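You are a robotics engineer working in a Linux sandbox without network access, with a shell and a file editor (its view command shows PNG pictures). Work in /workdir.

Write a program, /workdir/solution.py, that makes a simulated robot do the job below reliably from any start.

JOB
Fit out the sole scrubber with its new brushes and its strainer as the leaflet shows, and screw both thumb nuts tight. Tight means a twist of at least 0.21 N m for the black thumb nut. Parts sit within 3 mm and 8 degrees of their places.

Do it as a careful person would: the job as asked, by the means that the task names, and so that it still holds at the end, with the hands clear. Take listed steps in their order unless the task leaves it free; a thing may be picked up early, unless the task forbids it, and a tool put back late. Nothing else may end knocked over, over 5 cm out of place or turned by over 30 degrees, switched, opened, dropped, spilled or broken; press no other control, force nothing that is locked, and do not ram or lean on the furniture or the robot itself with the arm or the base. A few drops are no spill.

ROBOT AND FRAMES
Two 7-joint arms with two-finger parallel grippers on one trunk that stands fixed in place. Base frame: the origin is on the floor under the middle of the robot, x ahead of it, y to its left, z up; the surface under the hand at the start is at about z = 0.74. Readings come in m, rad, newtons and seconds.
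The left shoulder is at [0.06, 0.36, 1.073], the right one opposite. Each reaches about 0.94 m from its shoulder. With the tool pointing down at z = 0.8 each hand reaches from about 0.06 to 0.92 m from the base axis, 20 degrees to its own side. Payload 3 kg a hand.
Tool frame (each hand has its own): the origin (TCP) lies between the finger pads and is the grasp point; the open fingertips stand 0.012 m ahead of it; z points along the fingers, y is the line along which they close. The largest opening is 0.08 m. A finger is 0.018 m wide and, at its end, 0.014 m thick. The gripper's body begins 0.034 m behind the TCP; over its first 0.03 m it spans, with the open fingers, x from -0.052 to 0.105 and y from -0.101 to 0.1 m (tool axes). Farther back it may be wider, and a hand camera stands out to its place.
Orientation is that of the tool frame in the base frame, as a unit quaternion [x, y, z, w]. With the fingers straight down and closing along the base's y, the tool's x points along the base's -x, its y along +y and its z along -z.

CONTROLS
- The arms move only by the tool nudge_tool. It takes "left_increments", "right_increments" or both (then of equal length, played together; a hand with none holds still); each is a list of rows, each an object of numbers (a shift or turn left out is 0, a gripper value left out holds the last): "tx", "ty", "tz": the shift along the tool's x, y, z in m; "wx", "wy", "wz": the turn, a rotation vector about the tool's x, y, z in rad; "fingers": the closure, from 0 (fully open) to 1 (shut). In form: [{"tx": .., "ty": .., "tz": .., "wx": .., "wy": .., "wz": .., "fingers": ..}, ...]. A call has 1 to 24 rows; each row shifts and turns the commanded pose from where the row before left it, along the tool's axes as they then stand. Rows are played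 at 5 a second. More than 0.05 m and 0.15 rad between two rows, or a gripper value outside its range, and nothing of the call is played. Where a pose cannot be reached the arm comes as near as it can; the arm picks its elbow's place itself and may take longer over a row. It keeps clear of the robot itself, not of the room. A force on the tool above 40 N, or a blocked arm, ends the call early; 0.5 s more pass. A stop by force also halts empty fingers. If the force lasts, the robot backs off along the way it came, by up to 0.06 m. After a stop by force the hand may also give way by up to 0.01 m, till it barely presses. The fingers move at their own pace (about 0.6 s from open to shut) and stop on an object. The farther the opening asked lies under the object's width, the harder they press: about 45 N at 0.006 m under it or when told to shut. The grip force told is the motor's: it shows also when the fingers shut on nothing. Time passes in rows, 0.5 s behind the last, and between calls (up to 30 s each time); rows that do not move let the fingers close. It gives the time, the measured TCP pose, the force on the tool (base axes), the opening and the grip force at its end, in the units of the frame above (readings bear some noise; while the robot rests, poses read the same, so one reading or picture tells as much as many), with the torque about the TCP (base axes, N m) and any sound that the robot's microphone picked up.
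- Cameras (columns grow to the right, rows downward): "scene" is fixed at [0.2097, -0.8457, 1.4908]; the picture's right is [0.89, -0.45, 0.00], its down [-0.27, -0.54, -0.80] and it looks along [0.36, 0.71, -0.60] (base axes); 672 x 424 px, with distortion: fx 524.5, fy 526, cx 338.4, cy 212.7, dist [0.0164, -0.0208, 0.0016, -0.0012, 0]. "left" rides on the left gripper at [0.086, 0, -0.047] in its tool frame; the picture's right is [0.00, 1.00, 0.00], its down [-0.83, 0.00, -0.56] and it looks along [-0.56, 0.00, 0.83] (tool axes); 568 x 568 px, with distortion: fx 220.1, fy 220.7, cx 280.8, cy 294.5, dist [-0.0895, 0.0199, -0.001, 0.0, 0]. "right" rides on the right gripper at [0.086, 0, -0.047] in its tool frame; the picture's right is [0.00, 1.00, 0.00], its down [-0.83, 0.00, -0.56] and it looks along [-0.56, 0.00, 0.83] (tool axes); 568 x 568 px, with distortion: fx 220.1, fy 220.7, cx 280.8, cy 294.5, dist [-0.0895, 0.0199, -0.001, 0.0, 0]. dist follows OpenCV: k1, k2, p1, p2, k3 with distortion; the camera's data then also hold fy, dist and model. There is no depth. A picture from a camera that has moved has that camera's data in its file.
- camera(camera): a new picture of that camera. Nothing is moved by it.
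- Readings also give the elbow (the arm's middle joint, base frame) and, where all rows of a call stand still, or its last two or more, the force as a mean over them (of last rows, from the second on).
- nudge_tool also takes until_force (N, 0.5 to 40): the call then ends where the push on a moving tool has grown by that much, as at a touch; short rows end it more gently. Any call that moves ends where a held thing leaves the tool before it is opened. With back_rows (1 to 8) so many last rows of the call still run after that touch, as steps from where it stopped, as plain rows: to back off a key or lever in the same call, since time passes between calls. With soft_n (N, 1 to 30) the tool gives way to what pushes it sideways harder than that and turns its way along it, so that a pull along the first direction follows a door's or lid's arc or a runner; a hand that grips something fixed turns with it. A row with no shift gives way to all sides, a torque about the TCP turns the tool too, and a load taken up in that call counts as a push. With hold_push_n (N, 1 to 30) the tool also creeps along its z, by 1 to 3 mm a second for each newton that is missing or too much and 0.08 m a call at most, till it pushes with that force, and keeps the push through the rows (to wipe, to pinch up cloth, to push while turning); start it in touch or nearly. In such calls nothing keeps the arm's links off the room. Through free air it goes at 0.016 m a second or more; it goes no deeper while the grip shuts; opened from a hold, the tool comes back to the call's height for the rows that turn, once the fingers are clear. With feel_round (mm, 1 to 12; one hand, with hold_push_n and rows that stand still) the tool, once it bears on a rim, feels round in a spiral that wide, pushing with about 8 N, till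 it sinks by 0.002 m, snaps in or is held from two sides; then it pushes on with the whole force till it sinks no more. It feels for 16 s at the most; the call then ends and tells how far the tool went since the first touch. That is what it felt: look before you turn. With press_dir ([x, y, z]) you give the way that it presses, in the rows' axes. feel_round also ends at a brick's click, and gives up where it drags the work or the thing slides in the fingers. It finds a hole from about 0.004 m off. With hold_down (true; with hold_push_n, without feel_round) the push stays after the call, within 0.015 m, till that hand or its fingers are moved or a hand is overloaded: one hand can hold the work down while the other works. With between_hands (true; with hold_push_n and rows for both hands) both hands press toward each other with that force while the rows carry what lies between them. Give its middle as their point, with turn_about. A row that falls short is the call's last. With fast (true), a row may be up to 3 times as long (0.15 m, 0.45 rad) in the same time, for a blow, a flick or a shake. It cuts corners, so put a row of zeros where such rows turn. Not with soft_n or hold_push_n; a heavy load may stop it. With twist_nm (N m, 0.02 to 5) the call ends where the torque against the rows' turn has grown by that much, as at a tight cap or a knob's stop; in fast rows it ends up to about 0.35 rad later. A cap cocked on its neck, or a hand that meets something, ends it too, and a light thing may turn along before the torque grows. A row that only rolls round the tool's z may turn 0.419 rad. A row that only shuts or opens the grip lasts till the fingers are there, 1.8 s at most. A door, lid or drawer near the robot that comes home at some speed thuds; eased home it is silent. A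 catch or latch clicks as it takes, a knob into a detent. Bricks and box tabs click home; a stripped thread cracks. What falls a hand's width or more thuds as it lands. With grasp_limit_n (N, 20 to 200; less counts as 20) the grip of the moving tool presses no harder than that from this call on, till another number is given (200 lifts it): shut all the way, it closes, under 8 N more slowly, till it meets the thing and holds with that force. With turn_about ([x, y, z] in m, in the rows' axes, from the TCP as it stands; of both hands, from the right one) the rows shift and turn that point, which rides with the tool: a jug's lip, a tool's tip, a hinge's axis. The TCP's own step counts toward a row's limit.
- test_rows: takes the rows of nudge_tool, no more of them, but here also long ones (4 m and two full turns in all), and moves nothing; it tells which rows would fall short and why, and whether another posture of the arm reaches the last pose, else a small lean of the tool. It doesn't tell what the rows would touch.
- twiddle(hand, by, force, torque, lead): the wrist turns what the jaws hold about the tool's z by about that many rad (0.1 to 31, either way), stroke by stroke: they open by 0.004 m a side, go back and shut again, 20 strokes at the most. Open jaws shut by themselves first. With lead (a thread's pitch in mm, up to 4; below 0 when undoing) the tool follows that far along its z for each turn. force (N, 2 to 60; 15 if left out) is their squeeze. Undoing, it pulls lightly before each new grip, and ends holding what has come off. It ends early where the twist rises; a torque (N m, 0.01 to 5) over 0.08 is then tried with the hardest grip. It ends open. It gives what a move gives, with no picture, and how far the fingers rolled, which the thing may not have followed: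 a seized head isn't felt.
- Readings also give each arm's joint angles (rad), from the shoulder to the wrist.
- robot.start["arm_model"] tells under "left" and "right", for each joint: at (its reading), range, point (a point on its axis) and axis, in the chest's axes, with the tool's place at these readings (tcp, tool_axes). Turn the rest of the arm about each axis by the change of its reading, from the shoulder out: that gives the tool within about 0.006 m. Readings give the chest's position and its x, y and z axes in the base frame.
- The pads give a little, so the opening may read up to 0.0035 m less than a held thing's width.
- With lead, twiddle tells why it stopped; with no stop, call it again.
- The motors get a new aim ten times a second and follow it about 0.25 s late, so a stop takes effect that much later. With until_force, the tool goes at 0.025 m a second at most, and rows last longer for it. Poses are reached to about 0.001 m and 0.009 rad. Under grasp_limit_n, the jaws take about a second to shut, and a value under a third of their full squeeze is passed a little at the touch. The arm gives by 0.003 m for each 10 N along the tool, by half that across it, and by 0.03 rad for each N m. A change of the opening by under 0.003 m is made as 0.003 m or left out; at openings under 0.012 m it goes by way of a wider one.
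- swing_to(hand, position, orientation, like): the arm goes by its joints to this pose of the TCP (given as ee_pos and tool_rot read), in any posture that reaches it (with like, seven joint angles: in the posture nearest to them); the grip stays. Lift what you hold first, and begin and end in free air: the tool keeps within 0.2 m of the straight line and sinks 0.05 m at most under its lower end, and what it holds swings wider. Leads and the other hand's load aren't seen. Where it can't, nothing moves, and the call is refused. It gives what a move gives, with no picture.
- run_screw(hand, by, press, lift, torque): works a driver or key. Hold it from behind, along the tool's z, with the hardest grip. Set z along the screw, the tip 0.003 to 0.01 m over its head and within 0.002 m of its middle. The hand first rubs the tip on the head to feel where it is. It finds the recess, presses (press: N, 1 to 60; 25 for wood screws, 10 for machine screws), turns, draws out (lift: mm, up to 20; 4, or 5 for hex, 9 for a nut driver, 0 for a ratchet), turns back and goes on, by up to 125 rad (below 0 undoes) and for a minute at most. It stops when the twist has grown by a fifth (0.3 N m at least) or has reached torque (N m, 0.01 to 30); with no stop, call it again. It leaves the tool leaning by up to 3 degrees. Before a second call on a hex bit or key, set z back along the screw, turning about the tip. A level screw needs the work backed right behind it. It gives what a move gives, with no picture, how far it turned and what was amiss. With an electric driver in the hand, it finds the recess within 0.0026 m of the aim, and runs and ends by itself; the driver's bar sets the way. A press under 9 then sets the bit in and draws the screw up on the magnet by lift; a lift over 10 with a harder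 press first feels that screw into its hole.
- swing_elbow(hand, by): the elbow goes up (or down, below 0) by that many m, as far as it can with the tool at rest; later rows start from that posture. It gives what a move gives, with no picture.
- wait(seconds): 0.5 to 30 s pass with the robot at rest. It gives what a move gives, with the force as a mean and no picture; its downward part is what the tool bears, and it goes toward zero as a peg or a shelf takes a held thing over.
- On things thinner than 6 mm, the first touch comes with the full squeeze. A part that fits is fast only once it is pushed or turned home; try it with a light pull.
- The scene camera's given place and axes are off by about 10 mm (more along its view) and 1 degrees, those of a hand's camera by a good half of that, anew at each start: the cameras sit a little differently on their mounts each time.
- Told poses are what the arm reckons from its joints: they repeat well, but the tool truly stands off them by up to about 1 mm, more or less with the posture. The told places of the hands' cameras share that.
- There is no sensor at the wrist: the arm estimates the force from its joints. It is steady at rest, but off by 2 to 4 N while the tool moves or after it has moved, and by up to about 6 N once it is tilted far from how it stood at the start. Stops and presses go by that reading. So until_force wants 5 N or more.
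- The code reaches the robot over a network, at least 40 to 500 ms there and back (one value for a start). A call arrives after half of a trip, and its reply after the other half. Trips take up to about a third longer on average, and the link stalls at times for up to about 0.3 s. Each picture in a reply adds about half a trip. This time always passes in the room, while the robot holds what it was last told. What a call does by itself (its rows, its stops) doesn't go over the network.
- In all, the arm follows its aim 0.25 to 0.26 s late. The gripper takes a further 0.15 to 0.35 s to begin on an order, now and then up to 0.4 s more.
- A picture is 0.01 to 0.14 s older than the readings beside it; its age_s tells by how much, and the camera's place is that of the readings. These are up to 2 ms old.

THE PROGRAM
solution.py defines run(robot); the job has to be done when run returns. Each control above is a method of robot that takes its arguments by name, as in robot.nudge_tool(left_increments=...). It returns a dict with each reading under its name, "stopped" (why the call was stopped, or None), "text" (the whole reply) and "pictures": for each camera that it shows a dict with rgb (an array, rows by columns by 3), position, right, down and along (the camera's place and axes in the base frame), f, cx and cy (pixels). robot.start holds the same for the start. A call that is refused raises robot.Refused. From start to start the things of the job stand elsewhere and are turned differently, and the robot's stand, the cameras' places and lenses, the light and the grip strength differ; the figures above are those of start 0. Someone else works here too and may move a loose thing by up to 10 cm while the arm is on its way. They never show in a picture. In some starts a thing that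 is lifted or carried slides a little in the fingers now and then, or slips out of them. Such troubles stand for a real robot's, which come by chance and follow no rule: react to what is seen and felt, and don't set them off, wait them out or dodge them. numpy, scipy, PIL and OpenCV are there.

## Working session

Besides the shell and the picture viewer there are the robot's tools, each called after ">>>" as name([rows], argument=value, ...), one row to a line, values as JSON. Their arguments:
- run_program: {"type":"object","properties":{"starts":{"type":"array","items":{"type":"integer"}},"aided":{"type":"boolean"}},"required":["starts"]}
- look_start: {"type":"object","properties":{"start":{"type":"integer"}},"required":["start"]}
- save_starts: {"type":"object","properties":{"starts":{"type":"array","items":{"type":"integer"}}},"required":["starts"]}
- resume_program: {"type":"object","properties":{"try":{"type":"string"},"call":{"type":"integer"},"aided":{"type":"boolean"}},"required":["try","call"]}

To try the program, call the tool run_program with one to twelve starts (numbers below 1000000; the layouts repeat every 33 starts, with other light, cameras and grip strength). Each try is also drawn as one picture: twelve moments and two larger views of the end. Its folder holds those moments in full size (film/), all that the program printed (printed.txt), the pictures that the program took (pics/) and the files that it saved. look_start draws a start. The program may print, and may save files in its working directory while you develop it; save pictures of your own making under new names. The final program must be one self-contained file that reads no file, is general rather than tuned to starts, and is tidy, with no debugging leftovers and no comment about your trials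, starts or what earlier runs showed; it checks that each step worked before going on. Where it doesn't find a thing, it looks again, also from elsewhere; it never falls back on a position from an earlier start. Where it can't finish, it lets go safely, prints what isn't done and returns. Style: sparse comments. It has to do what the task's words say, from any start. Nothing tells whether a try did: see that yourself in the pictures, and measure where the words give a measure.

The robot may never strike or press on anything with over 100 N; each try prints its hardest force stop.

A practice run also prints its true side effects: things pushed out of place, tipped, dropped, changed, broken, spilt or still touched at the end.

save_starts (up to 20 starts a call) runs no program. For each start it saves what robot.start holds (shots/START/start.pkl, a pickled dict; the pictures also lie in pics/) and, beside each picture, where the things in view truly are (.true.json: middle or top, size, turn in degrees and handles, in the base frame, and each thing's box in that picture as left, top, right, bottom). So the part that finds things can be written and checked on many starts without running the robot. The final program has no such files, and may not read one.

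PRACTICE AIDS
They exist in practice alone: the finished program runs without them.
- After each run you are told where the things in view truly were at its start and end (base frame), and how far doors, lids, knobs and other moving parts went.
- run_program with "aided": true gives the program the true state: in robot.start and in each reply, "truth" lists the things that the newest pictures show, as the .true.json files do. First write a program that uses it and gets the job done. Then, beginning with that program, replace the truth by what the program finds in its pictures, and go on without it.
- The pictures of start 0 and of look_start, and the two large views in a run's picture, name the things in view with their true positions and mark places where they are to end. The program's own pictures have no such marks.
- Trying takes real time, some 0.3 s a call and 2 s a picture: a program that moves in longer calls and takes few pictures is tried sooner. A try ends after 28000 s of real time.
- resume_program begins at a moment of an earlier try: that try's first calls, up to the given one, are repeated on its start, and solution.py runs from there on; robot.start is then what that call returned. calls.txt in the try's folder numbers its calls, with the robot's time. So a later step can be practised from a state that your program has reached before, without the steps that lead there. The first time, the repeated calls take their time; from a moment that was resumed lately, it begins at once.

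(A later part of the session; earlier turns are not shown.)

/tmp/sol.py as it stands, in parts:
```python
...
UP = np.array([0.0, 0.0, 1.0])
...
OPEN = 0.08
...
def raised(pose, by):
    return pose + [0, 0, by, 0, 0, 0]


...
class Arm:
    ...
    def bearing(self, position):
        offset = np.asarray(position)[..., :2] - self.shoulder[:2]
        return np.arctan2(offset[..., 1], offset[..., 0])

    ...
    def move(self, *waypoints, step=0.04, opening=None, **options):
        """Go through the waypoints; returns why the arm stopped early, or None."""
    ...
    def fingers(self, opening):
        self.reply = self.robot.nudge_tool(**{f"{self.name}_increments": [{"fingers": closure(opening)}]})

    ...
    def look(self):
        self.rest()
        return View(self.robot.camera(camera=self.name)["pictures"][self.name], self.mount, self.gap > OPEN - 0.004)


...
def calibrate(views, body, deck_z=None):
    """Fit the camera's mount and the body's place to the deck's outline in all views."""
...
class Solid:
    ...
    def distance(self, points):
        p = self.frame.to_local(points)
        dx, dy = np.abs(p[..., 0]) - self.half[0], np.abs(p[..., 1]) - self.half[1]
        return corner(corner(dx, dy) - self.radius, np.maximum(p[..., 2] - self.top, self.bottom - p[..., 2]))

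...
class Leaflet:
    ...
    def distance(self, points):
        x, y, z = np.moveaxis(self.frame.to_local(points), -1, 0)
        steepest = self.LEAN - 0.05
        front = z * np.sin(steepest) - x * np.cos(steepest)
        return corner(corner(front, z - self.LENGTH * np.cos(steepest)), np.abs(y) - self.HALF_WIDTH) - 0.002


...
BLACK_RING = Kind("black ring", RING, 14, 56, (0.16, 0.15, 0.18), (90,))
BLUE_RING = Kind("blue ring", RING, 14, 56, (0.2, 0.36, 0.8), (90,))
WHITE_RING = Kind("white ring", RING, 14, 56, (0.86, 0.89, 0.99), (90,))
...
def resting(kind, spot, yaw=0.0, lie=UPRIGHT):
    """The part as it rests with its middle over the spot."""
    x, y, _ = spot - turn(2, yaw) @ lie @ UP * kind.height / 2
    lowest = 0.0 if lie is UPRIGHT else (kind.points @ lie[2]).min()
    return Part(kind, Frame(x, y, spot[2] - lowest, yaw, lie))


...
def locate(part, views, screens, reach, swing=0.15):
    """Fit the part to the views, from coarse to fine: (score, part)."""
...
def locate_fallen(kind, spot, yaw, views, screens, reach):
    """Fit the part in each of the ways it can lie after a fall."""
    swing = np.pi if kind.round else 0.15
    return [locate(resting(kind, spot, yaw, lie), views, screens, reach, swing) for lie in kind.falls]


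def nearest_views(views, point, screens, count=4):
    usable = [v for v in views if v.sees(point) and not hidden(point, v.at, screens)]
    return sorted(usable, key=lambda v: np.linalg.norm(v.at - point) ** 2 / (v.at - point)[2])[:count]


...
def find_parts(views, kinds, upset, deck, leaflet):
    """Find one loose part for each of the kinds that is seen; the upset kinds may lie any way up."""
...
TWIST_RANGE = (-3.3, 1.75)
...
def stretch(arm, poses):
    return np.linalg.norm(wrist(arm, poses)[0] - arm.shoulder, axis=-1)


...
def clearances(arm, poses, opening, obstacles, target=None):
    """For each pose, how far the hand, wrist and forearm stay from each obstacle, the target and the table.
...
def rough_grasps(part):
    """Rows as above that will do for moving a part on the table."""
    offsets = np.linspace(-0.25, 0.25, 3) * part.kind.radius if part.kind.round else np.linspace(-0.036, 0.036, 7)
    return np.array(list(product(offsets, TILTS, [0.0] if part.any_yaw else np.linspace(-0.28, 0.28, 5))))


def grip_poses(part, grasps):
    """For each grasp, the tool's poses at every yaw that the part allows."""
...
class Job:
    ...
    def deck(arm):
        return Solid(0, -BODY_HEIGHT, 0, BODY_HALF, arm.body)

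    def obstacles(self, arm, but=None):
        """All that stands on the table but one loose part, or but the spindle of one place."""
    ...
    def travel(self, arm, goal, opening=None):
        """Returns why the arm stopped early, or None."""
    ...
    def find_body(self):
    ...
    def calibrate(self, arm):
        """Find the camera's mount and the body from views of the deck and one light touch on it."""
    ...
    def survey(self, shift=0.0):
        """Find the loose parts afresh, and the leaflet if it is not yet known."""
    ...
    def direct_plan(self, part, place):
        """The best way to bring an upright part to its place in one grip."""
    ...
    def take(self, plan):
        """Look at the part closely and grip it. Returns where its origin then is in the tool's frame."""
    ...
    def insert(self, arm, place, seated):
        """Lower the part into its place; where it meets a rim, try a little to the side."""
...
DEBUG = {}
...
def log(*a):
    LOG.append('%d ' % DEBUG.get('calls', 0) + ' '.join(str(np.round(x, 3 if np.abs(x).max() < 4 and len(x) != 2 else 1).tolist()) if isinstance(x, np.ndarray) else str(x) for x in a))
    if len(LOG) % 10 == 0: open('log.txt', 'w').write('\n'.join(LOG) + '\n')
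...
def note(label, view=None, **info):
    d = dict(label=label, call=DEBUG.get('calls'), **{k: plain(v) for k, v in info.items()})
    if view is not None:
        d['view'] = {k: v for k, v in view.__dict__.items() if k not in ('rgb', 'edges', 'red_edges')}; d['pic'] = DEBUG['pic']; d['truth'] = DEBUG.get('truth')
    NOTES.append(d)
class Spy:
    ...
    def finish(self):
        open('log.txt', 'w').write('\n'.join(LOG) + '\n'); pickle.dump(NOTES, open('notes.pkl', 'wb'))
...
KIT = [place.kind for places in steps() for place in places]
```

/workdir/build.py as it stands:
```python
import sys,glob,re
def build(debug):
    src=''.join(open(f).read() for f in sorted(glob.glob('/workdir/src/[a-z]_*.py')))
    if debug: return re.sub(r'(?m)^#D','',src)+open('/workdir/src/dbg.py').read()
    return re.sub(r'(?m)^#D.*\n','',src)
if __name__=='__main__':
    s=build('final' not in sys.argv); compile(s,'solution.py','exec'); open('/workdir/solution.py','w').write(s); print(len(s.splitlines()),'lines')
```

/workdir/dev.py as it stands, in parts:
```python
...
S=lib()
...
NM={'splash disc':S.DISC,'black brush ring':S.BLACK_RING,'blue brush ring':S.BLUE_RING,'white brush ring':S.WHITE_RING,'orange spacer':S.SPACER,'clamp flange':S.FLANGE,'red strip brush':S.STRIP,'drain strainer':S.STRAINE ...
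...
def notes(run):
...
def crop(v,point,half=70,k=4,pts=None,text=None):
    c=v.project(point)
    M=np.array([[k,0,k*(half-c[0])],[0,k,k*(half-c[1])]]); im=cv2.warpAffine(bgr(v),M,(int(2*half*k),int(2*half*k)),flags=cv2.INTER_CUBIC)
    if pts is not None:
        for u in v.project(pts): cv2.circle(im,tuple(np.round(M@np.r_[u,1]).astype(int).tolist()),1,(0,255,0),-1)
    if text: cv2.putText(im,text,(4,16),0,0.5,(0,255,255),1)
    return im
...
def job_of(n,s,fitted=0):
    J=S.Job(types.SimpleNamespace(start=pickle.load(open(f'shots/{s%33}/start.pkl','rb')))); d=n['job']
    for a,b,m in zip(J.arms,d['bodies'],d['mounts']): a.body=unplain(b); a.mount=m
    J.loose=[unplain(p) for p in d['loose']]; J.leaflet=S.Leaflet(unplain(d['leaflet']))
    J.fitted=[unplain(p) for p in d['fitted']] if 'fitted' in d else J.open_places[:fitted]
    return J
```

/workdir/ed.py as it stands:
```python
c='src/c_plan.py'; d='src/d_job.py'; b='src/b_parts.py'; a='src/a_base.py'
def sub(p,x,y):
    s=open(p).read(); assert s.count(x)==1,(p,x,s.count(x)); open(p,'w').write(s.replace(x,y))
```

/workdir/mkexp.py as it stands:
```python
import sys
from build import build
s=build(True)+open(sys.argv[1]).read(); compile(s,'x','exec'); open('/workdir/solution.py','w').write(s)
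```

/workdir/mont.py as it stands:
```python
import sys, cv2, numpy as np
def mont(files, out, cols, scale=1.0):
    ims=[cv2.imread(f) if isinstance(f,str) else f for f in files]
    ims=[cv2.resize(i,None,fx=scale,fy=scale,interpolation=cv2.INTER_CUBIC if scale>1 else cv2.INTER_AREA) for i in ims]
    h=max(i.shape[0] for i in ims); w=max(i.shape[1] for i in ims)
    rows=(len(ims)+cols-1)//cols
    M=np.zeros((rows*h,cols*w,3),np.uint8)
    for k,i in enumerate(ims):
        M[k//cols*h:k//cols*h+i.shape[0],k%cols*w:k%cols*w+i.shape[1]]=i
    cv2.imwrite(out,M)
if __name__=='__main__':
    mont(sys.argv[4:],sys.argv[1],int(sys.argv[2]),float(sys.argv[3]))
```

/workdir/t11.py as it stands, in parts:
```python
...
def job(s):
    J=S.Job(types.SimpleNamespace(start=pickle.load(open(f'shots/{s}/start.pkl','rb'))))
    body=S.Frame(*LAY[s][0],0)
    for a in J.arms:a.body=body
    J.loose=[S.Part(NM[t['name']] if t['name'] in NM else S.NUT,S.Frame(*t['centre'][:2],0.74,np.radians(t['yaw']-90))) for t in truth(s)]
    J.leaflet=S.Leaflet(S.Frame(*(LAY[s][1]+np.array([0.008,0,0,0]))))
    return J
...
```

>>> run_program(starts=[0,4,15,29], aided=true)

```text
start 0: the program ran to its end; ended at 598 s after 381 calls; force stops 0; side effects: none; picture: runs/017_start0/film.png
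truly, at the start (base frame, m): splash disc middle [0.475, 0.186, 0.747], turned -166.0 degrees; black brush ring middle [0.66, 0.307, 0.75], turned 39.0 degrees; orange spacer middle [0.575, 0.18, 0.747], turned 178.0 degrees; blue brush ring middle [0.654, 0.431, 0.75], turned -60.0 degrees; orange spacer middle [0.448, 0.437, 0.747], turned -149.0 degrees; white brush ring middle [0.536, 0.319, 0.75], turned -45.0 degrees; clamp flange middle [0.798, 0.481, 0.746], turned -14.0 degrees; red strip brush middle [0.8, 0.293, 0.757], turned 153.0 degrees; splash disc middle [0.652, -0.458, 0.747], turned 175.0 degrees; black brush ring middle [0.899, -0.299, 0.75], turned -53.0 degrees; orange spacer middle [0.517, -0.221, 0.747], turned -8.0 degrees; blue brush ring middle [0.897, -0.425, 0.75], turned 59.0 degrees; orange spacer middle [0.536, -0.366, 0.747], turned -37.0 degrees; white brush ring middle [0.746, -0.249, 0.75], turned 27.0 degrees; clamp flange middle [0.693, -0.332, 0.746], turned -138.0 degrees; red strip brush middle [0.794, -0.119, 0.757], turned 16.0 degrees
truly, at the end (base frame, m): splash disc middle [0.477, 0.187, 0.747], turned -155.0 degrees; black brush ring middle [0.66, 0.307, 0.75], turned 38.0 degrees; orange spacer middle [0.575, 0.181, 0.747], turned 177.0 degrees; blue brush ring middle [0.654, 0.431, 0.75], turned -60.0 degrees; orange spacer middle [0.446, 0.439, 0.747], turned -148.0 degrees; white brush ring middle [0.536, 0.319, 0.75], turned -45.0 degrees; clamp flange middle [0.798, 0.483, 0.746], turned -14.0 degrees; red strip brush middle [0.799, 0.293, 0.757], turned 154.0 degrees; splash disc middle [0.652, -0.458, 0.747], turned 175.0 degrees; orange spacer middle [0.516, -0.22, 0.747], turned -9.0 degrees; blue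 brush ring middle [0.901, -0.429, 0.75], turned 55.0 degrees; orange spacer middle [0.536, -0.366, 0.747], turned -37.0 degrees; white brush ring middle [0.746, -0.249, 0.75], turned 27.0 degrees; clamp flange middle [0.694, -0.332, 0.746], turned -142.0 degrees; red strip brush middle [0.795, -0.119, 0.757], turned 17.0 degrees; drain strainer middle [0.808, 0.106, 0.754], turned 17.0 degrees

start 4: the program ran to its end; ended at 730 s after 394 calls; force stops 0; side effects: none; picture: runs/017_start4/film.png
truly, at the start (base frame, m): splash disc middle [0.613, 0.389, 0.747], turned 78.0 degrees; black brush ring middle [0.463, 0.53, 0.75], turned 56.0 degrees; orange spacer middle [0.685, 0.306, 0.747], turned -121.0 degrees; blue brush ring middle [0.778, 0.156, 0.75], turned -138.0 degrees; orange spacer middle [0.618, 0.322, 0.747], turned 26.0 degrees; white brush ring middle [0.537, 0.288, 0.75], turned -142.0 degrees; clamp flange middle [0.605, 0.48, 0.746], turned 67.0 degrees; red strip brush middle [0.762, 0.292, 0.757], turned 148.0 degrees; splash disc middle [0.555, -0.304, 0.747], turned 97.0 degrees; black brush ring middle [0.666, -0.242, 0.75], turned -16.0 degrees; orange spacer middle [0.481, -0.274, 0.747], turned -44.0 degrees; blue brush ring middle [0.621, -0.464, 0.75], turned -72.0 degrees; orange spacer middle [0.747, -0.303, 0.747], turned 45.0 degrees; white brush ring middle [0.464, -0.037, 0.75], turned 26.0 degrees; clamp flange middle [0.744, -0.211, 0.746], turned 45.0 degrees; red strip brush middle [0.444, 0.09, 0.757], turned -175.0 degrees
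truly, at the end (base frame, m): splash disc middle [0.613, 0.389, 0.747], turned 77.0 degrees; black brush ring middle [0.462, 0.527, 0.75], turned 61.0 degrees; orange spacer middle [0.684, 0.307, 0.747], turned -120.0 degrees; blue brush ring middle [0.779, 0.157, 0.75], turned -137.0 degrees; orange spacer middle [0.619, 0.323, 0.747], turned 28.0 degrees; white brush ring middle [0.537, 0.288, 0.75], turned -142.0 degrees; clamp flange middle [0.606, 0.48, 0.746], turned 73.0 degrees; red strip brush middle [0.762, 0.293, 0.757], turned 146.0 degrees; splash disc middle [0.554, -0.304, 0.747], turned 97.0 degrees; black brush ring middle [0.66, -0.23, 0.75], turned -14.0 degrees; orange spacer middle [0.481, -0.274, 0.747], turned -44.0 degrees; blue brush ring middle [0.605, -0.407, 0.75], turned 108.0 degrees; orange spacer middle [0.746, -0.302, 0.747], turned 45.0 degrees; clamp flange middle [0.744, -0.211, 0.746], turned 45.0 degrees; red strip brush middle [0.445, 0.091, 0.757], turned -174.0 degrees; drain strainer middle [0.803, 0.017, 0.754], turned 85.0 degrees

start 15: the program ran to its end; ended at 773 s after 391 calls; force stops 0; side effects: none; picture: runs/017_start15/film.png
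truly, at the start (base frame, m): splash disc middle [0.624, 0.251, 0.747], turned 8.0 degrees; black brush ring middle [0.481, 0.2, 0.75], turned 29.0 degrees; orange spacer middle [0.746, 0.131, 0.747], turned 74.0 degrees; blue brush ring middle [0.884, 0.404, 0.75], turned 53.0 degrees; orange spacer middle [0.509, 0.113, 0.747], turned -77.0 degrees; white brush ring middle [0.512, 0.312, 0.75], turned 7.0 degrees; clamp flange middle [0.711, 0.348, 0.746], turned 134.0 degrees; red strip brush middle [0.889, 0.494, 0.757], turned 82.0 degrees; splash disc middle [0.497, -0.107, 0.747], turned 63.0 degrees; black brush ring middle [0.859, -0.216, 0.75], turned 21.0 degrees; orange spacer middle [0.759, 0.053, 0.747], turned 160.0 degrees; blue brush ring middle [0.491, -0.273, 0.75], turned 54.0 degrees; orange spacer middle [0.616, -0.154, 0.747], turned -63.0 degrees; white brush ring middle [0.744, -0.198, 0.75], turned 104.0 degrees; clamp flange middle [0.663, -0.283, 0.746], turned 3.0 degrees; red strip brush middle [0.779, -0.068, 0.757], turned -63.0 degrees
truly, at the end (base frame, m): splash disc middle [0.624, 0.251, 0.747], turned 8.0 degrees; black brush ring middle [0.481, 0.2, 0.75], turned 29.0 degrees; orange spacer middle [0.746, 0.13, 0.747], turned 74.0 degrees; blue brush ring middle [0.884, 0.402, 0.75], turned 53.0 degrees; orange spacer middle [0.508, 0.112, 0.747], turned -76.0 degrees; white brush ring middle [0.512, 0.312, 0.75], turned 7.0 degrees; clamp flange middle [0.711, 0.346, 0.746], turned 135.0 degrees; red strip brush middle [0.888, 0.494, 0.757], turned 83.0 degrees; splash disc middle [0.497, -0.106, 0.747], turned 63.0 degrees; black brush ring middle [0.859, -0.216, 0.75], turned 21.0 degrees; orange spacer middle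 [0.759, 0.052, 0.747], turned 162.0 degrees; blue brush ring middle [0.491, -0.273, 0.75], turned 54.0 degrees; orange spacer middle [0.616, -0.153, 0.747], turned -63.0 degrees; white brush ring middle [0.744, -0.198, 0.75], turned 104.0 degrees; clamp flange middle [0.663, -0.282, 0.746], turned 2.0 degrees; red strip brush middle [0.779, -0.067, 0.757], turned -64.0 degrees

start 29: the program ran to its end; ended at 575 s after 380 calls; force stops 0; side effects: none; picture: runs/017_start29/film.png
truly, at the start (base frame, m): splash disc middle [0.371, 0.278, 0.747], turned -117.0 degrees; black brush ring middle [0.628, 0.347, 0.75], turned 177.0 degrees; orange spacer middle [0.781, 0.417, 0.747], turned 35.0 degrees; blue brush ring middle [0.635, 0.143, 0.75], turned -164.0 degrees; orange spacer middle [0.746, 0.181, 0.747], turned -60.0 degrees; white brush ring middle [0.656, 0.252, 0.75], turned -78.0 degrees; clamp flange middle [0.508, 0.201, 0.746], turned -151.0 degrees; red strip brush middle [0.405, 0.037, 0.757], turned 176.0 degrees; splash disc middle [0.517, -0.374, 0.747], turned 35.0 degrees; black brush ring middle [0.797, -0.421, 0.75], turned -107.0 degrees; orange spacer middle [0.626, -0.452, 0.747], turned -102.0 degrees; blue brush ring middle [0.423, -0.514, 0.75], turned -129.0 degrees; orange spacer middle [0.749, -0.278, 0.747], turned 102.0 degrees; white brush ring middle [0.745, -0.517, 0.75], turned 154.0 degrees; clamp flange middle [0.605, -0.264, 0.746], turned -166.0 degrees; red strip brush middle [0.68, -0.346, 0.757], turned 159.0 degrees
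truly, at the end (base frame, m): splash disc middle [0.371, 0.279, 0.747], turned -116.0 degrees; black brush ring middle [0.627, 0.348, 0.75], turned 177.0 degrees; orange spacer middle [0.781, 0.417, 0.747], turned 35.0 degrees; blue brush ring middle [0.634, 0.145, 0.75], turned -165.0 degrees; orange spacer middle [0.746, 0.181, 0.747], turned -60.0 degrees; white brush ring middle [0.656, 0.252, 0.75], turned -78.0 degrees; clamp flange middle [0.507, 0.201, 0.746], turned -151.0 degrees; red strip brush middle [0.405, 0.039, 0.757], turned 176.0 degrees; splash disc middle [0.515, -0.374, 0.747], turned 36.0 degrees; black brush ring middle [0.797, -0.421, 0.75], turned -107.0 degrees; orange spacer middle [0.625, -0.452, 0.747], turned -103.0 degrees; blue brush ring middle [0.423, -0.514, 0.75], turned -129.0 degrees; orange spacer middle [0.749, -0.278, 0.747], turned 103.0 degrees; white brush ring middle [0.745, -0.517, 0.75], turned 154.0 degrees; clamp flange middle [0.605, -0.265, 0.746], turned -166.0 degrees; red strip brush middle [0.679, -0.346, 0.757], turned 159.0 degrees
```

```bash
cd /workdir && grep -hE "survey|MISHAP|STOP|DESCENT|SHORT|TRAVEL" runs/017_start{0,4,15,29}/log.txt | cut -c1-200; grep -c thud runs/017_start0/log.txt
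```

```text
77 survey 19 of 19
344 survey 19 of 19 ('white ring', 89)
381 survey 19 of 19
77 survey 19 of 19
357 survey 19 of 19 ('white ring', 89)
394 survey 19 of 19
77 survey 19 of 19
354 survey 19 of 19
391 survey 19 of 19
77 survey 19 of 19
343 survey 19 of 19
380 survey 19 of 19
16
```

```bash
cd /workdir && cat > /tmp/q.py <<'E'
import sys; sys.path.insert(0,'/workdir')
from t12 import *
J=job(20); q=[p for p in J.loose if p.kind is S.BLUE_RING and p.middle[0]>0.84][0]; J.loose=[q]
G=S.rough_grasps(q)
for a in J.arms:
    P=S.grip_poses(q,G).reshape(-1,6); tw=a.side*(P[:,3]-a.bearing(P)); P=P[(S.stretch(a,P)<S.STRETCH)&(tw>S.TWIST_RANGE[0])&(tw<S.TWIST_RANGE[1])]
    R=S.clearances(a,P,0.068,J.obstacles(a,q),q.hull); k=np.argsort(-R.min(1))[:4]
    print(np.c_[P[k,:2],np.degrees(P[k,3:5]),S.stretch(a,P[k]),np.minimum(R[k]*1000,99)].round(3))
J=job(1); n=S.resting(S.NUT,np.array([0.42,0.6,0.74])); J.loose.append(n); pl=[p for p in J.open_places if p.kind is S.NUT]
print([J.direct_plan(n,p).cost for p in pl])
E
python /tmp/q.py
cat > /tmp/e1.py <<'E'

def run(robot):
    robot = Spy(robot); job = Job(robot)
    rng = np.random.default_rng(int(robot.start['left_ee_pos'][0] * 1e4))
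    try:
        job.find_body()
        for arm in job.arms: job.calibrate(arm)
        job.survey()
        for part in sorted(job.loose, key=lambda p: p.middle[1]):
            if part.kind in (BLACK_RING, WHITE_RING, BLUE_RING) and rng.random() < 0.5: continue
            place = next(p for p in job.open_places if p.kind is part.kind)
            plan = job.direct_plan(part, place); arm = plan.arm
            if plan.cost > 30: continue
            try:
                job.take(plan)
                arm.move(raised(arm.pose, 0.03), step=0.015)
                spots = np.c_[rng.uniform(0.42, 0.68, 300), arm.side * rng.uniform(0.1, 0.6, 300), np.full(300, arm.table)]
                spot = spots[np.min([o.distance(spots) for o in job.obstacles(arm, part)], 0).argmax()]
                pose = np.r_[spot + 0.33 * UP, rng.uniform(-0.5, 0.5), 0, 0]
                job.travel(arm, pose)
                arm.move(pose + [0, 0, 0, 0, rng.uniform(0.8, 1.5), rng.uniform(-0.7, 0.7)])
                arm.fingers(OPEN); arm.move(pose)
                note('dropped', arm.look(), part=part)
                job.loose.remove(part); job.loose.append(resting(part.kind, spot))
            except Mishap as m:
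                log(' MISHAP', m); arm.move(raised(arm.pose, 0.1))
        job.upset = set(KIT)
        job.survey()
        job.survey(0.03)
    except Exception:
        import traceback; print(traceback.format_exc()[-600:])
    robot.finish()
E
python mkexp.py /tmp/e1.py
```

```text
[[   0.854    0.03  -200.      40.       0.695    6.134   37.984    0.828   99.      61.146   12.379   32.25 ]
 [   0.847    0.032 -200.      37.5      0.689   11.14    41.119    0.709   99.      67.277   15.174   33.882]
 [   0.847    0.032 -200.      40.       0.688    5.59    38.735   -0.256   99.      67.308   14.047   32.25 ]
 [   0.84     0.034 -200.      35.       0.684   12.66    38.851   -0.631   99.      73.415   18.789   35.43 ]]
[[  0.847   0.032 200.     37.5     0.715   7.754  42.743   2.812  14.997  61.685  15.174  33.882]
 [  0.847   0.032 200.     40.      0.713   0.008  40.731  -0.256   8.016  61.722  14.047  32.25 ]
 [  0.84    0.03  200.     35.      0.71   14.866  40.092  -0.631  15.958  67.465  18.789  35.43 ]
 [  0.84    0.03  200.     32.5     0.713  20.991  42.058  -1.304  20.883  67.437  19.529  36.891]]
[np.float64(0.056984819655413514), np.float64(inf)]
```

>>> run_program(starts=[0,4,15,29], aided=true)

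```text
start 0: the program ran to its end; ended at 752 s after 422 calls; force stops 0; side effects: scrubber low spacer1 on the floor; scrubber medium1 on the floor; scrubber high spacer1 on the floor; scrubber strip1 on the floor; scrubber nut1 on the floor; picture: runs/018_start0/film.png
truly, at the start (base frame, m): splash disc middle [0.475, 0.186, 0.747], turned -166.0 degrees; black brush ring middle [0.66, 0.307, 0.75], turned 39.0 degrees; orange spacer middle [0.575, 0.18, 0.747], turned 178.0 degrees; blue brush ring middle [0.654, 0.431, 0.75], turned -60.0 degrees; orange spacer middle [0.448, 0.437, 0.747], turned -149.0 degrees; white brush ring middle [0.536, 0.319, 0.75], turned -45.0 degrees; clamp flange middle [0.798, 0.481, 0.746], turned -14.0 degrees; red strip brush middle [0.8, 0.293, 0.757], turned 153.0 degrees; splash disc middle [0.652, -0.458, 0.747], turned 175.0 degrees; black brush ring middle [0.899, -0.299, 0.75], turned -53.0 degrees; orange spacer middle [0.517, -0.221, 0.747], turned -8.0 degrees; blue brush ring middle [0.897, -0.425, 0.75], turned 59.0 degrees; orange spacer middle [0.536, -0.366, 0.747], turned -37.0 degrees; white brush ring middle [0.746, -0.249, 0.75], turned 27.0 degrees; clamp flange middle [0.693, -0.332, 0.746], turned -138.0 degrees; red strip brush middle [0.794, -0.119, 0.757], turned 16.0 degrees
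truly, at the end (base frame, m):

start 4: the program ran to its end; ended at 741 s after 365 calls; force stops 0; side effects: scrubber disc1 on the floor; picture: runs/018_start4/film.png
truly, at the start (base frame, m): splash disc middle [0.613, 0.389, 0.747], turned 78.0 degrees; black brush ring middle [0.463, 0.53, 0.75], turned 56.0 degrees; orange spacer middle [0.685, 0.306, 0.747], turned -121.0 degrees; blue brush ring middle [0.778, 0.156, 0.75], turned -138.0 degrees; orange spacer middle [0.618, 0.322, 0.747], turned 26.0 degrees; white brush ring middle [0.537, 0.288, 0.75], turned -142.0 degrees; clamp flange middle [0.605, 0.48, 0.746], turned 67.0 degrees; red strip brush middle [0.762, 0.292, 0.757], turned 148.0 degrees; splash disc middle [0.555, -0.304, 0.747], turned 97.0 degrees; black brush ring middle [0.666, -0.242, 0.75], turned -16.0 degrees; orange spacer middle [0.481, -0.274, 0.747], turned -44.0 degrees; blue brush ring middle [0.621, -0.464, 0.75], turned -72.0 degrees; orange spacer middle [0.747, -0.303, 0.747], turned 45.0 degrees; white brush ring middle [0.464, -0.037, 0.75], turned 26.0 degrees; clamp flange middle [0.744, -0.211, 0.746], turned 45.0 degrees; red strip brush middle [0.444, 0.09, 0.757], turned -175.0 degrees
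truly, at the end (base frame, m): splash disc middle [0.338, 0.454, 0.752], turned -136.0 degrees; black brush ring middle [0.41, 0.606, 0.75], turned 8.0 degrees; orange spacer middle [0.829, 0.567, 0.747], turned 156.0 degrees; blue brush ring middle [0.778, 0.156, 0.75], turned -138.0 degrees; orange spacer middle [0.491, 0.611, 0.751], turned -76.0 degrees; white brush ring middle [0.537, 0.288, 0.75], turned -142.0 degrees; clamp flange middle [0.429, 0.482, 0.746], turned -126.0 degrees; splash disc middle [0.78, -0.601, 0.007], turned -159.0 degrees; black brush ring middle [0.666, -0.242, 0.75], turned -16.0 degrees; orange spacer middle [0.298, -0.202, 0.751], turned -168.0 degrees; blue brush ring middle [0.686, -0.593, 0.75], turned -145.0 degrees; orange spacer middle [0.927, -0.383, 0.751], turned -96.0 degrees; clamp flange middle [0.424, -0.309, 0.759], turned 48.0 degrees; red strip brush middle [0.614, 0.605, 0.757], turned 175.0 degrees; drain strainer middle [0.36, 0.461, 0.752], turned 176.0 degrees; black thumb nut middle [0.29, 0.442, 0.75], turned -110.0 degrees

start 15: the program ran to its end; ended at 893 s after 408 calls; force stops 0; side effects: scrubber disc0 on the floor; scrubber soft1 on the floor; picture: runs/018_start15/film.png
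truly, at the start (base frame, m): splash disc middle [0.624, 0.251, 0.747], turned 8.0 degrees; black brush ring middle [0.481, 0.2, 0.75], turned 29.0 degrees; orange spacer middle [0.746, 0.131, 0.747], turned 74.0 degrees; blue brush ring middle [0.884, 0.404, 0.75], turned 53.0 degrees; orange spacer middle [0.509, 0.113, 0.747], turned -77.0 degrees; white brush ring middle [0.512, 0.312, 0.75], turned 7.0 degrees; clamp flange middle [0.711, 0.348, 0.746], turned 134.0 degrees; red strip brush middle [0.889, 0.494, 0.757], turned 82.0 degrees; splash disc middle [0.497, -0.107, 0.747], turned 63.0 degrees; black brush ring middle [0.859, -0.216, 0.75], turned 21.0 degrees; orange spacer middle [0.759, 0.053, 0.747], turned 160.0 degrees; blue brush ring middle [0.491, -0.273, 0.75], turned 54.0 degrees; orange spacer middle [0.616, -0.154, 0.747], turned -63.0 degrees; white brush ring middle [0.744, -0.198, 0.75], turned 104.0 degrees; clamp flange middle [0.663, -0.283, 0.746], turned 3.0 degrees; red strip brush middle [0.779, -0.068, 0.757], turned -63.0 degrees
truly, at the end (base frame, m): black brush ring middle [0.378, 0.131, 0.75], turned 41.0 degrees; orange spacer middle [0.695, 0.52, 0.747], turned 142.0 degrees; blue brush ring middle [0.418, 0.169, 0.768], turned 52.0 degrees; orange spacer middle [0.802, 0.482, 0.747], turned -6.0 degrees; white brush ring middle [0.594, 0.245, 0.75], turned -16.0 degrees; clamp flange middle [0.489, 0.46, 0.746], turned 11.0 degrees; red strip brush middle [0.542, 0.359, 0.755], turned 62.0 degrees; splash disc middle [0.279, -0.361, 0.747], turned 84.0 degrees; black brush ring middle [0.859, -0.216, 0.75], turned 21.0 degrees; orange spacer middle [0.545, 0.649, 0.747], turned -115.0 degrees; blue brush ring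 middle [0.491, -0.273, 0.75], turned 54.0 degrees; orange spacer middle [0.697, -0.416, 0.747], turned 169.0 degrees; clamp flange middle [0.497, -0.571, 0.746], turned 51.0 degrees; red strip brush middle [0.303, -0.58, 0.757], turned 51.0 degrees; drain strainer middle [0.373, 0.44, 0.754], turned -33.0 degrees; black thumb nut middle [0.635, 0.532, 0.75], turned 75.0 degrees

start 29: the program ran to its end; ended at 670 s after 400 calls; force stops 0; side effects: scrubber flange0 on the floor; scrubber nut0 on the floor; scrubber strainer on the floor; picture: runs/018_start29/film.png
truly, at the start (base frame, m): splash disc middle [0.371, 0.278, 0.747], turned -117.0 degrees; black brush ring middle [0.628, 0.347, 0.75], turned 177.0 degrees; orange spacer middle [0.781, 0.417, 0.747], turned 35.0 degrees; blue brush ring middle [0.635, 0.143, 0.75], turned -164.0 degrees; orange spacer middle [0.746, 0.181, 0.747], turned -60.0 degrees; white brush ring middle [0.656, 0.252, 0.75], turned -78.0 degrees; clamp flange middle [0.508, 0.201, 0.746], turned -151.0 degrees; red strip brush middle [0.405, 0.037, 0.757], turned 176.0 degrees; splash disc middle [0.517, -0.374, 0.747], turned 35.0 degrees; black brush ring middle [0.797, -0.421, 0.75], turned -107.0 degrees; orange spacer middle [0.626, -0.452, 0.747], turned -102.0 degrees; blue brush ring middle [0.423, -0.514, 0.75], turned -129.0 degrees; orange spacer middle [0.749, -0.278, 0.747], turned 102.0 degrees; white brush ring middle [0.745, -0.517, 0.75], turned 154.0 degrees; clamp flange middle [0.605, -0.264, 0.746], turned -166.0 degrees; red strip brush middle [0.68, -0.346, 0.757], turned 159.0 degrees
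truly, at the end (base frame, m): splash disc middle [0.653, 0.204, 0.747], turned -118.0 degrees; black brush ring middle [0.628, 0.347, 0.75], turned 177.0 degrees; orange spacer middle [0.671, 0.128, 0.747], turned 101.0 degrees; blue brush ring middle [0.646, 0.596, 0.75], turned -86.0 degrees; orange spacer middle [0.498, 0.008, 0.747], turned 164.0 degrees; white brush ring middle [0.512, 0.223, 0.75], turned -78.0 degrees; red strip brush middle [0.273, -0.082, 0.755], turned -129.0 degrees; splash disc middle [0.282, -0.312, 0.747], turned 62.0 degrees; black brush ring middle [0.501, -0.129, 0.75], turned -92.0 degrees; orange spacer middle [0.527, -0.558, 0.751], turned -111.0 degrees; blue brush ring middle [0.335, -0.544, 0.75], turned -75.0 degrees; orange spacer middle [0.946, -0.448, 0.747], turned -64.0 degrees; white brush ring middle [0.745, -0.517, 0.75], turned 154.0 degrees; clamp flange middle [0.542, -0.506, 0.759], turned 99.0 degrees; red strip brush middle [0.396, -0.185, 0.757], turned -29.0 degrees; black thumb nut middle [1.001, 1.179, 0.01], turned -18.0 degrees
```

```bash
cd /workdir && cat > t14.py <<'E'
# classification of fallen parts against the truth
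from dev import *
import time
NM['black thumb nut']=S.NUT
def lean(p): return int(round(np.degrees(np.arccos(np.clip(p.frame.lie[2,2],-1,1)))))
def surveys(run):
    NN=notes(run); out=[]; cur=[]
    for n in NN:
        if n['label']=='sv': cur.append(n)
        if n['label']=='survey': out.append((cur,n)); cur=[]
    return out
def things(sv):
    T={}
    for n in sv:
        tr=n['truth']; tr=tr['things'] if isinstance(tr,dict) else tr
        for t in tr or []:
            if t['name'] in NM and t['centre'][2]>0.7: T[(t['name'],*np.round(t['centre'],2))]=t
    return list(T.values())
if __name__=='__main__':
  for run in sys.argv[1:]:
    for sv,n in surveys(run)[1:]:
        J=job_of(n,int(run.split('start')[1])); T=things(sv); V=[m.v for m in sv]; t0=time.time()
        found=S.find_parts(V,[NM[t['name']] for t in T],set(S.KIT),J.deck(J.arms[1]),J.leaflet); o=[]
        for t in T:
            k=NM[t['name']]; near=[p for p in found if np.linalg.norm((p.middle-t['centre'])[:2])<0.012]
            tl=t.get('tilt',0); tl=min(tl,180-tl) if k.reversible else tl
            cand=sorted([(round(float(s),2),lean(p)) for s,p in S.DEBUG['found'] if p.kind is k and np.linalg.norm((p.middle-t['centre'])[:2])<0.012],reverse=True)
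            best={}
            for s,l in cand: best.setdefault(l,s)
            ok=near and near[0].kind is k and abs(lean(near[0])-tl)<20
            v=sorted(best.values())
            if not ok or tl>20 or (len(v)>1 and v[-1]-v[-2]<0.05): o.append('%s%s(%.2f,%.2f) t%d %s%s'%('' if ok else '!!',k.name[-6:],*t['centre'][:2],tl,best,'' if not near or near[0].kind is k else ' as '+near[0].kind.name))
        print(run,len(found),'/',len(T),'%.0fs'%(time.time()-t0),'; '.join(o))
E
python t14.py 018_start0 018_start4 018_start15 018_start29 017_start0 017_start4
```

```text
Traceback (most recent call last):
  File "/workdir/t14.py", line 23, in <module>
    found=S.find_parts(V,[NM[t['name']] for t in T],set(S.KIT),J.deck(J.arms[1]),J.leaflet); o=[]
  File "/tmp/sol.py", line 658, in find_parts
    others = [part for part in share_out(found, kinds) if part.kind not in upset]
                               ~~~~~~~~~^^^^^^^^^^^^^^
  File "/tmp/sol.py", line 675, in share_out
    scores = np.array([[spot.get(kind, [0])[0] for spot in spots] for kind in kinds]).reshape(len(kinds), -1)
ValueError: cannot reshape array of size 0 into shape (0,newaxis)
```

```bash
cd /workdir && python - <<'E'
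from ed import *
sub(b,".reshape(len(kinds), -1)",".reshape(len(kinds), len(spots))")
E
cat > /tmp/q.py <<'E'
import sys; sys.path.insert(0,'/workdir')
from t14 import *
for run in ('018_start0','018_start4'):
    print([[len(n['truth'] or []) for n in sv] for sv,n in surveys(run)]); print(str(surveys(run)[1][0][3]['truth'])[:700])
E
python /tmp/q.py; tail -8 runs/018_start0/log.txt | cut -c1-250; cat runs/018_start0/printed.txt | tail -5
```

```text
[[16, 16, 16, 16, 16, 16, 16, 16, 16, 16, 16, 16], [0, 0, 0, 0, 0, 0, 0, 0, 0, 0, 0, 0], [0, 0, 0, 0, 0, 0, 0, 0, 0, 0, 0, 0]]
[]
[[16, 16, 16, 16, 16, 16, 16, 16, 16, 16, 16, 16], [16, 16, 16, 16, 16, 16, 16, 16, 16, 16, 16, 16], [16, 16, 16, 16, 16, 16, 16, 16, 16, 16, 16, 16]]
[{'name': 'splash disc', 'centre': [0.338, 0.454, 0.752], 'size': [0.056, 0.053, 0.014], 'yaw': -136.0, 'tilt': 149, 'foot_top_z': [0.728, 0.776]}, {'name': 'black brush ring', 'centre': [0.41, 0.606, 0.75], 'size': [0.057, 0.057, 0.02], 'yaw': 8.0, 'tilt': 0, 'foot_top_z': [0.74, 0.76]}, {'name': 'orange spacer', 'centre': [0.829, 0.567, 0.747], 'size': [0.024, 0.023, 0.014], 'yaw': 156.0, 'tilt': 180, 'foot_top_z': [0.74, 0.754]}, {'name': 'blue brush ring', 'centre': [0.778, 0.156, 0.75], 'size': [0.057, 0.057, 0.02], 'yaw': -138.0, 'tilt': 0, 'foot_top_z': [0.74, 0.76]}, {'name': 'clamp flange', 'centre': [0.429, 0.482, 0.746], 'size': [0.04, 0.038, 0.012], 'yaw': -126.0, 'tilt': 180, 'f
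326   SOUND heard: thud
332  look 0.00 [8.0, -4.0] q [-0.1, 0.0, -0.1, 2.7, 0.0, 0.4, -0.2] w 0
332  MISHAP it is no longer where it was
336  look 0.47 [0.7, 0.0] q [-0.1, 0.9, -0.1, 1.3, 0.1, 1.0, -0.2] w 3
341  gap 0.7 [0.1, 0.1, 1.171] 45.3
345   SOUND heard: thud
385 survey 14 of 19 ('strainer', 115) ('red strip brush', 97) ('white ring', 89) ('clamp flange', 180) ('clamp flange', 180)
422 survey 14 of 19 ('strainer', 115) ('red strip brush', 97) ('clamp flange', 180) ('clamp flange', 180)
```

View /workdir/runs/018_start0/film.png

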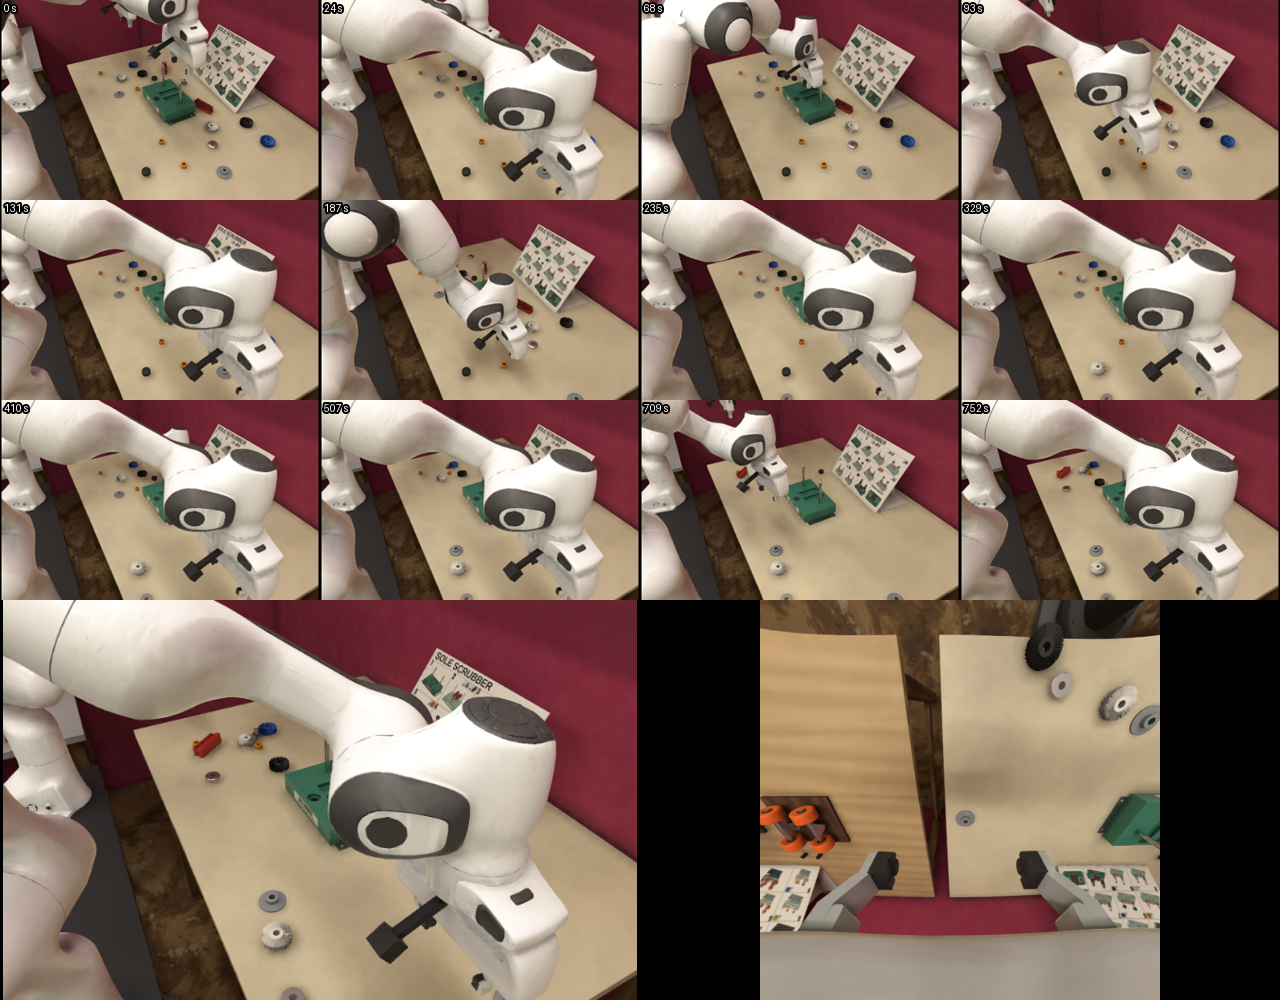

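```bash
cd /workdir && python t14.py 018_start4 018_start15 018_start29 017_start0 017_start4; grep survey runs/018_start{4,15,29}/log.txt
```

```text
Still running in the background as job /tmp/bash_jobs.1000/daa8e66a8a79 (pid 4245).
```

```bash
cat /tmp/bash_jobs.1000/daa8e66a8a79/stdout; top -bn1 | head -12
```

```text
top - 16:38:20 up  3:16,  0 users,  load average: 1.04, 1.07, 1.50
Tasks: 83 total, 2 running, 81 sleep, 0 d-sleep, 0 stopped, 0 zombie
%Cpu(s): 51.2 us,  0.0 sy,  0.0 ni, 48.8 id,  0.0 wa,  0.0 hi,  0.0 si,  0.0 st 
MiB Mem :   3984.7 total,   3330.7 free,    659.5 used,    224.3 buff/cache     
MiB Swap:      0.0 total,      0.0 free,      0.0 used.   3325.2 avail Mem 

  PID USER      PR  NI    VIRT    RES    SHR S  %CPU  %MEM     TIME+ COMMAND
 4247 agent     20   0  834164 366476  55984 R  99.2   9.0  16:28.61 python3.13
    1 root      10 -10   65684  13648  10072 S   0.0   0.3   0:43.30 process_a+
    2 root      20   0       0      0      0 S   0.0   0.0   0:00.00 kthreadd
    3 root      20   0       0      0      0 S   0.0   0.0   0:00.00 pool_work+
    4 root       0 -20       0      0      0 I   0.0   0.0   0:00.00 kworker/R+
```

```bash
cat /tmp/bash_jobs.1000/daa8e66a8a79/stdout; cd /workdir; grep survey runs/018_start{4,15,29}/log.txt
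```

```text
runs/018_start4/log.txt:77 survey 19 of 19
runs/018_start4/log.txt:328 survey 17 of 19 ('strainer', 115) ('splash disc', 180) ('spacer', 89) ('spacer', 89) ('spacer', 89) ('white ring', 89) ('clamp flange', 180) ('clamp flange', 89)
runs/018_start4/log.txt:365 survey 17 of 19 ('strainer', 89) ('spacer', 89) ('spacer', 89) ('spacer', 89) ('white ring', 89) ('clamp flange', 180) ('clamp flange', 89) ('thumb nut', 180)
runs/018_start15/log.txt:77 survey 19 of 19
runs/018_start15/log.txt:371 survey 15 of 19 ('red strip brush', 97) ('blue ring', 89) ('white ring', 89) ('clamp flange', 180)
runs/018_start15/log.txt:408 survey 16 of 19 ('red strip brush', 97) ('splash disc', 180) ('blue ring', 89) ('white ring', 89) ('clamp flange', 180)
runs/018_start29/log.txt:77 survey 19 of 19
runs/018_start29/log.txt:363 survey 17 of 19 ('strainer', 115) ('red strip brush', 180) ('splash disc', 180) ('spacer', 89) ('white ring', 89) ('clamp flange', 89) ('clamp flange', 89)
runs/018_start29/log.txt:400 survey 17 of 19 ('strainer', 89) ('red strip brush', 180) ('spacer', 89) ('clamp flange', 89) ('clamp flange', 89)
```

```bash
kill -- -$(cat /tmp/bash_jobs.1000/daa8e66a8a79/pid); cd /workdir && cat > t15.py <<'E'
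# own-kind scores of every lie at the true spots
from t14 import *
ims=[]
for run in sys.argv[1:]:
    SV=surveys(run)[1:]; T=things(SV[0][0]); J=job_of(SV[0][1],int(run.split('start')[1])); deck=J.deck(J.arms[1])
    for t in T:
        k=NM[t['name']]; tl=t.get('tilt',0); tl2=min(tl,180-tl) if k.reversible else tl
        if tl2<20 and k.reversible and k is not S.WHITE_RING: continue
        spot=np.r_[t['centre'][:2],0.74]; o=[]; t0=time.time()
        for sv,n in SV:
            V=S.nearest_views([m.v for m in sv],spot+0.012*S.UP,[deck]); yaw=np.radians(t['yaw']-90)
            r=[S.locate(S.resting(k,spot,yaw),V,[deck],0.008)]+S.locate_fallen(k,spot,yaw,V,[deck],0.008)
            o.append(' '.join('%d:%.2f'%(lean(p),s) for s,p in r)); b=max(r,key=lambda r:r[0])[1]
            o[-1]+=' !!'*(abs(lean(b)-tl2)>20)
        print(run[-2:],k.name[-6:],spot[:2],'t%d'%tl,' | '.join(o),'%.0fs'%(time.time()-t0),flush=True)
        if V and (tl2>20 or '!!' in str(o)): ims.append(crop(V[0],np.array(t['centre']),50 if k is S.STRIP else 33.4,4*(2/3 if k is S.STRIP else 1)*.75,None,'%s t%d'%(k.name[-6:],tl)))
mont(ims,'v/a.png',7)
E
time python t15.py 018_start4 018_start15 018_start29
```

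```text
t4 h disc [0.338 0.454] t149 0:0.20 180:0.28 !! | 0:0.17 180:0.21 !! 0s
t4 e ring [0.537 0.288] t0 0:0.41 90:0.14 | 0:0.40 90:0.14 1s
t4 flange [0.429 0.482] t180 0:0.34 90:0.15 180:0.47 | 0:0.38 90:0.15 180:0.44 1s
t4 spacer [ 0.298 -0.202] t90 0:0.27 90:0.42 | 0:0.25 90:0.44 0s
t4 spacer [ 0.927 -0.383] t90 0:0.28 90:0.49 | 0:0.25 90:0.48 1s
t4 e ring [ 0.464 -0.037] t0 0:0.35 90:0.13 | 0:0.36 90:0.13 1s
t4 flange [ 0.424 -0.309] t90 0:0.17 90:0.28 180:0.20 | 0:0.17 90:0.28 180:0.19 1s
t4  brush [0.614 0.605] t0 0:0.49 97:0.38 97:0.34 180:0.46 | 0:0.51 97:0.37 97:0.36 180:0.43 1s
t4 rainer [0.36  0.461] t116 0:0.10 90:0.18 115:0.21 180:0.13 | 0:0.00 90:0.16 115:0.12 180:0.00 !! 0s
t4 mb nut [0.29  0.442] t180 0:0.55 90:0.28 180:0.51 !! | 0:0.38 90:0.20 180:0.42 0s
t4 spacer [0.491 0.611] t90 0:0.26 90:0.38 | 0:0.25 90:0.36 0s
15 e ring [0.418 0.169] t90 0:0.00 90:0.29 | 0:0.00 90:0.28 1s
15 e ring [0.594 0.245] t0 0:0.42 90:0.15 | 0:0.42 90:0.13 1s
15 flange [0.489 0.46 ] t180 0:0.31 90:0.14 180:0.45 | 0:0.31 90:0.13 180:0.45 1s
15  brush [0.542 0.359] t94 0:0.35 97:0.20 97:0.40 180:0.34 | 0:0.33 97:0.34 97:0.39 180:0.31 1s
15 h disc [ 0.279 -0.361] t0 0:0.64 180:0.31 | 0:0.65 180:0.29 0s
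15 flange [ 0.497 -0.571] t0 0:0.53 90:0.19 180:0.43 | 0:0.55 90:0.20 180:0.44 0s
15  brush [ 0.303 -0.58 ] t180 0:0.02 97:0.01 97:0.02 180:0.07 | 0:0.13 97:0.07 97:0.02 180:0.16 0s
15 rainer [0.373 0.44 ] t0 0:0.39 90:0.22 115:0.26 180:0.21 | 0:0.44 90:0.23 115:0.28 180:0.22 1s
15 mb nut [0.635 0.532] t0 0:0.51 90:0.31 180:0.27 | 0:0.50 90:0.28 180:0.25 1s
29 h disc [0.653 0.204] t0 0:0.52 180:0.28 | 0:0.55 180:0.32 1s
29 e ring [0.512 0.223] t0 0:0.42 90:0.12 | 0:0.44 90:0.13 1s
29  brush [ 0.273 -0.082] t94 0:0.32 97:0.33 97:0.25 180:0.32 | 0:0.24 97:0.19 97:0.21 180:0.14 !! 0s
29 h disc [ 0.282 -0.312] t180 0:0.30 180:0.56 | 0:0.29 180:0.57 0s
29 spacer [ 0.527 -0.558] t90 0:0.22 90:0.39 | 0:0.30 90:0.25 !! 0s
29 e ring [ 0.745 -0.517] t0 0:0.44 90:0.14 | 0:0.40 90:0.15 1s
29 flange [ 0.542 -0.506] t90 0:0.14 90:0.35 180:0.17 | 0:0.14 90:0.29 180:0.18 1s
29  brush [ 0.396 -0.185] t180 0:0.23 97:0.14 97:0.17 180:0.36 | 0:0.28 97:0.19 97:0.19 180:0.45 1s
real	0m16.988s
user	0m16.747s
sys	0m0.229s
```

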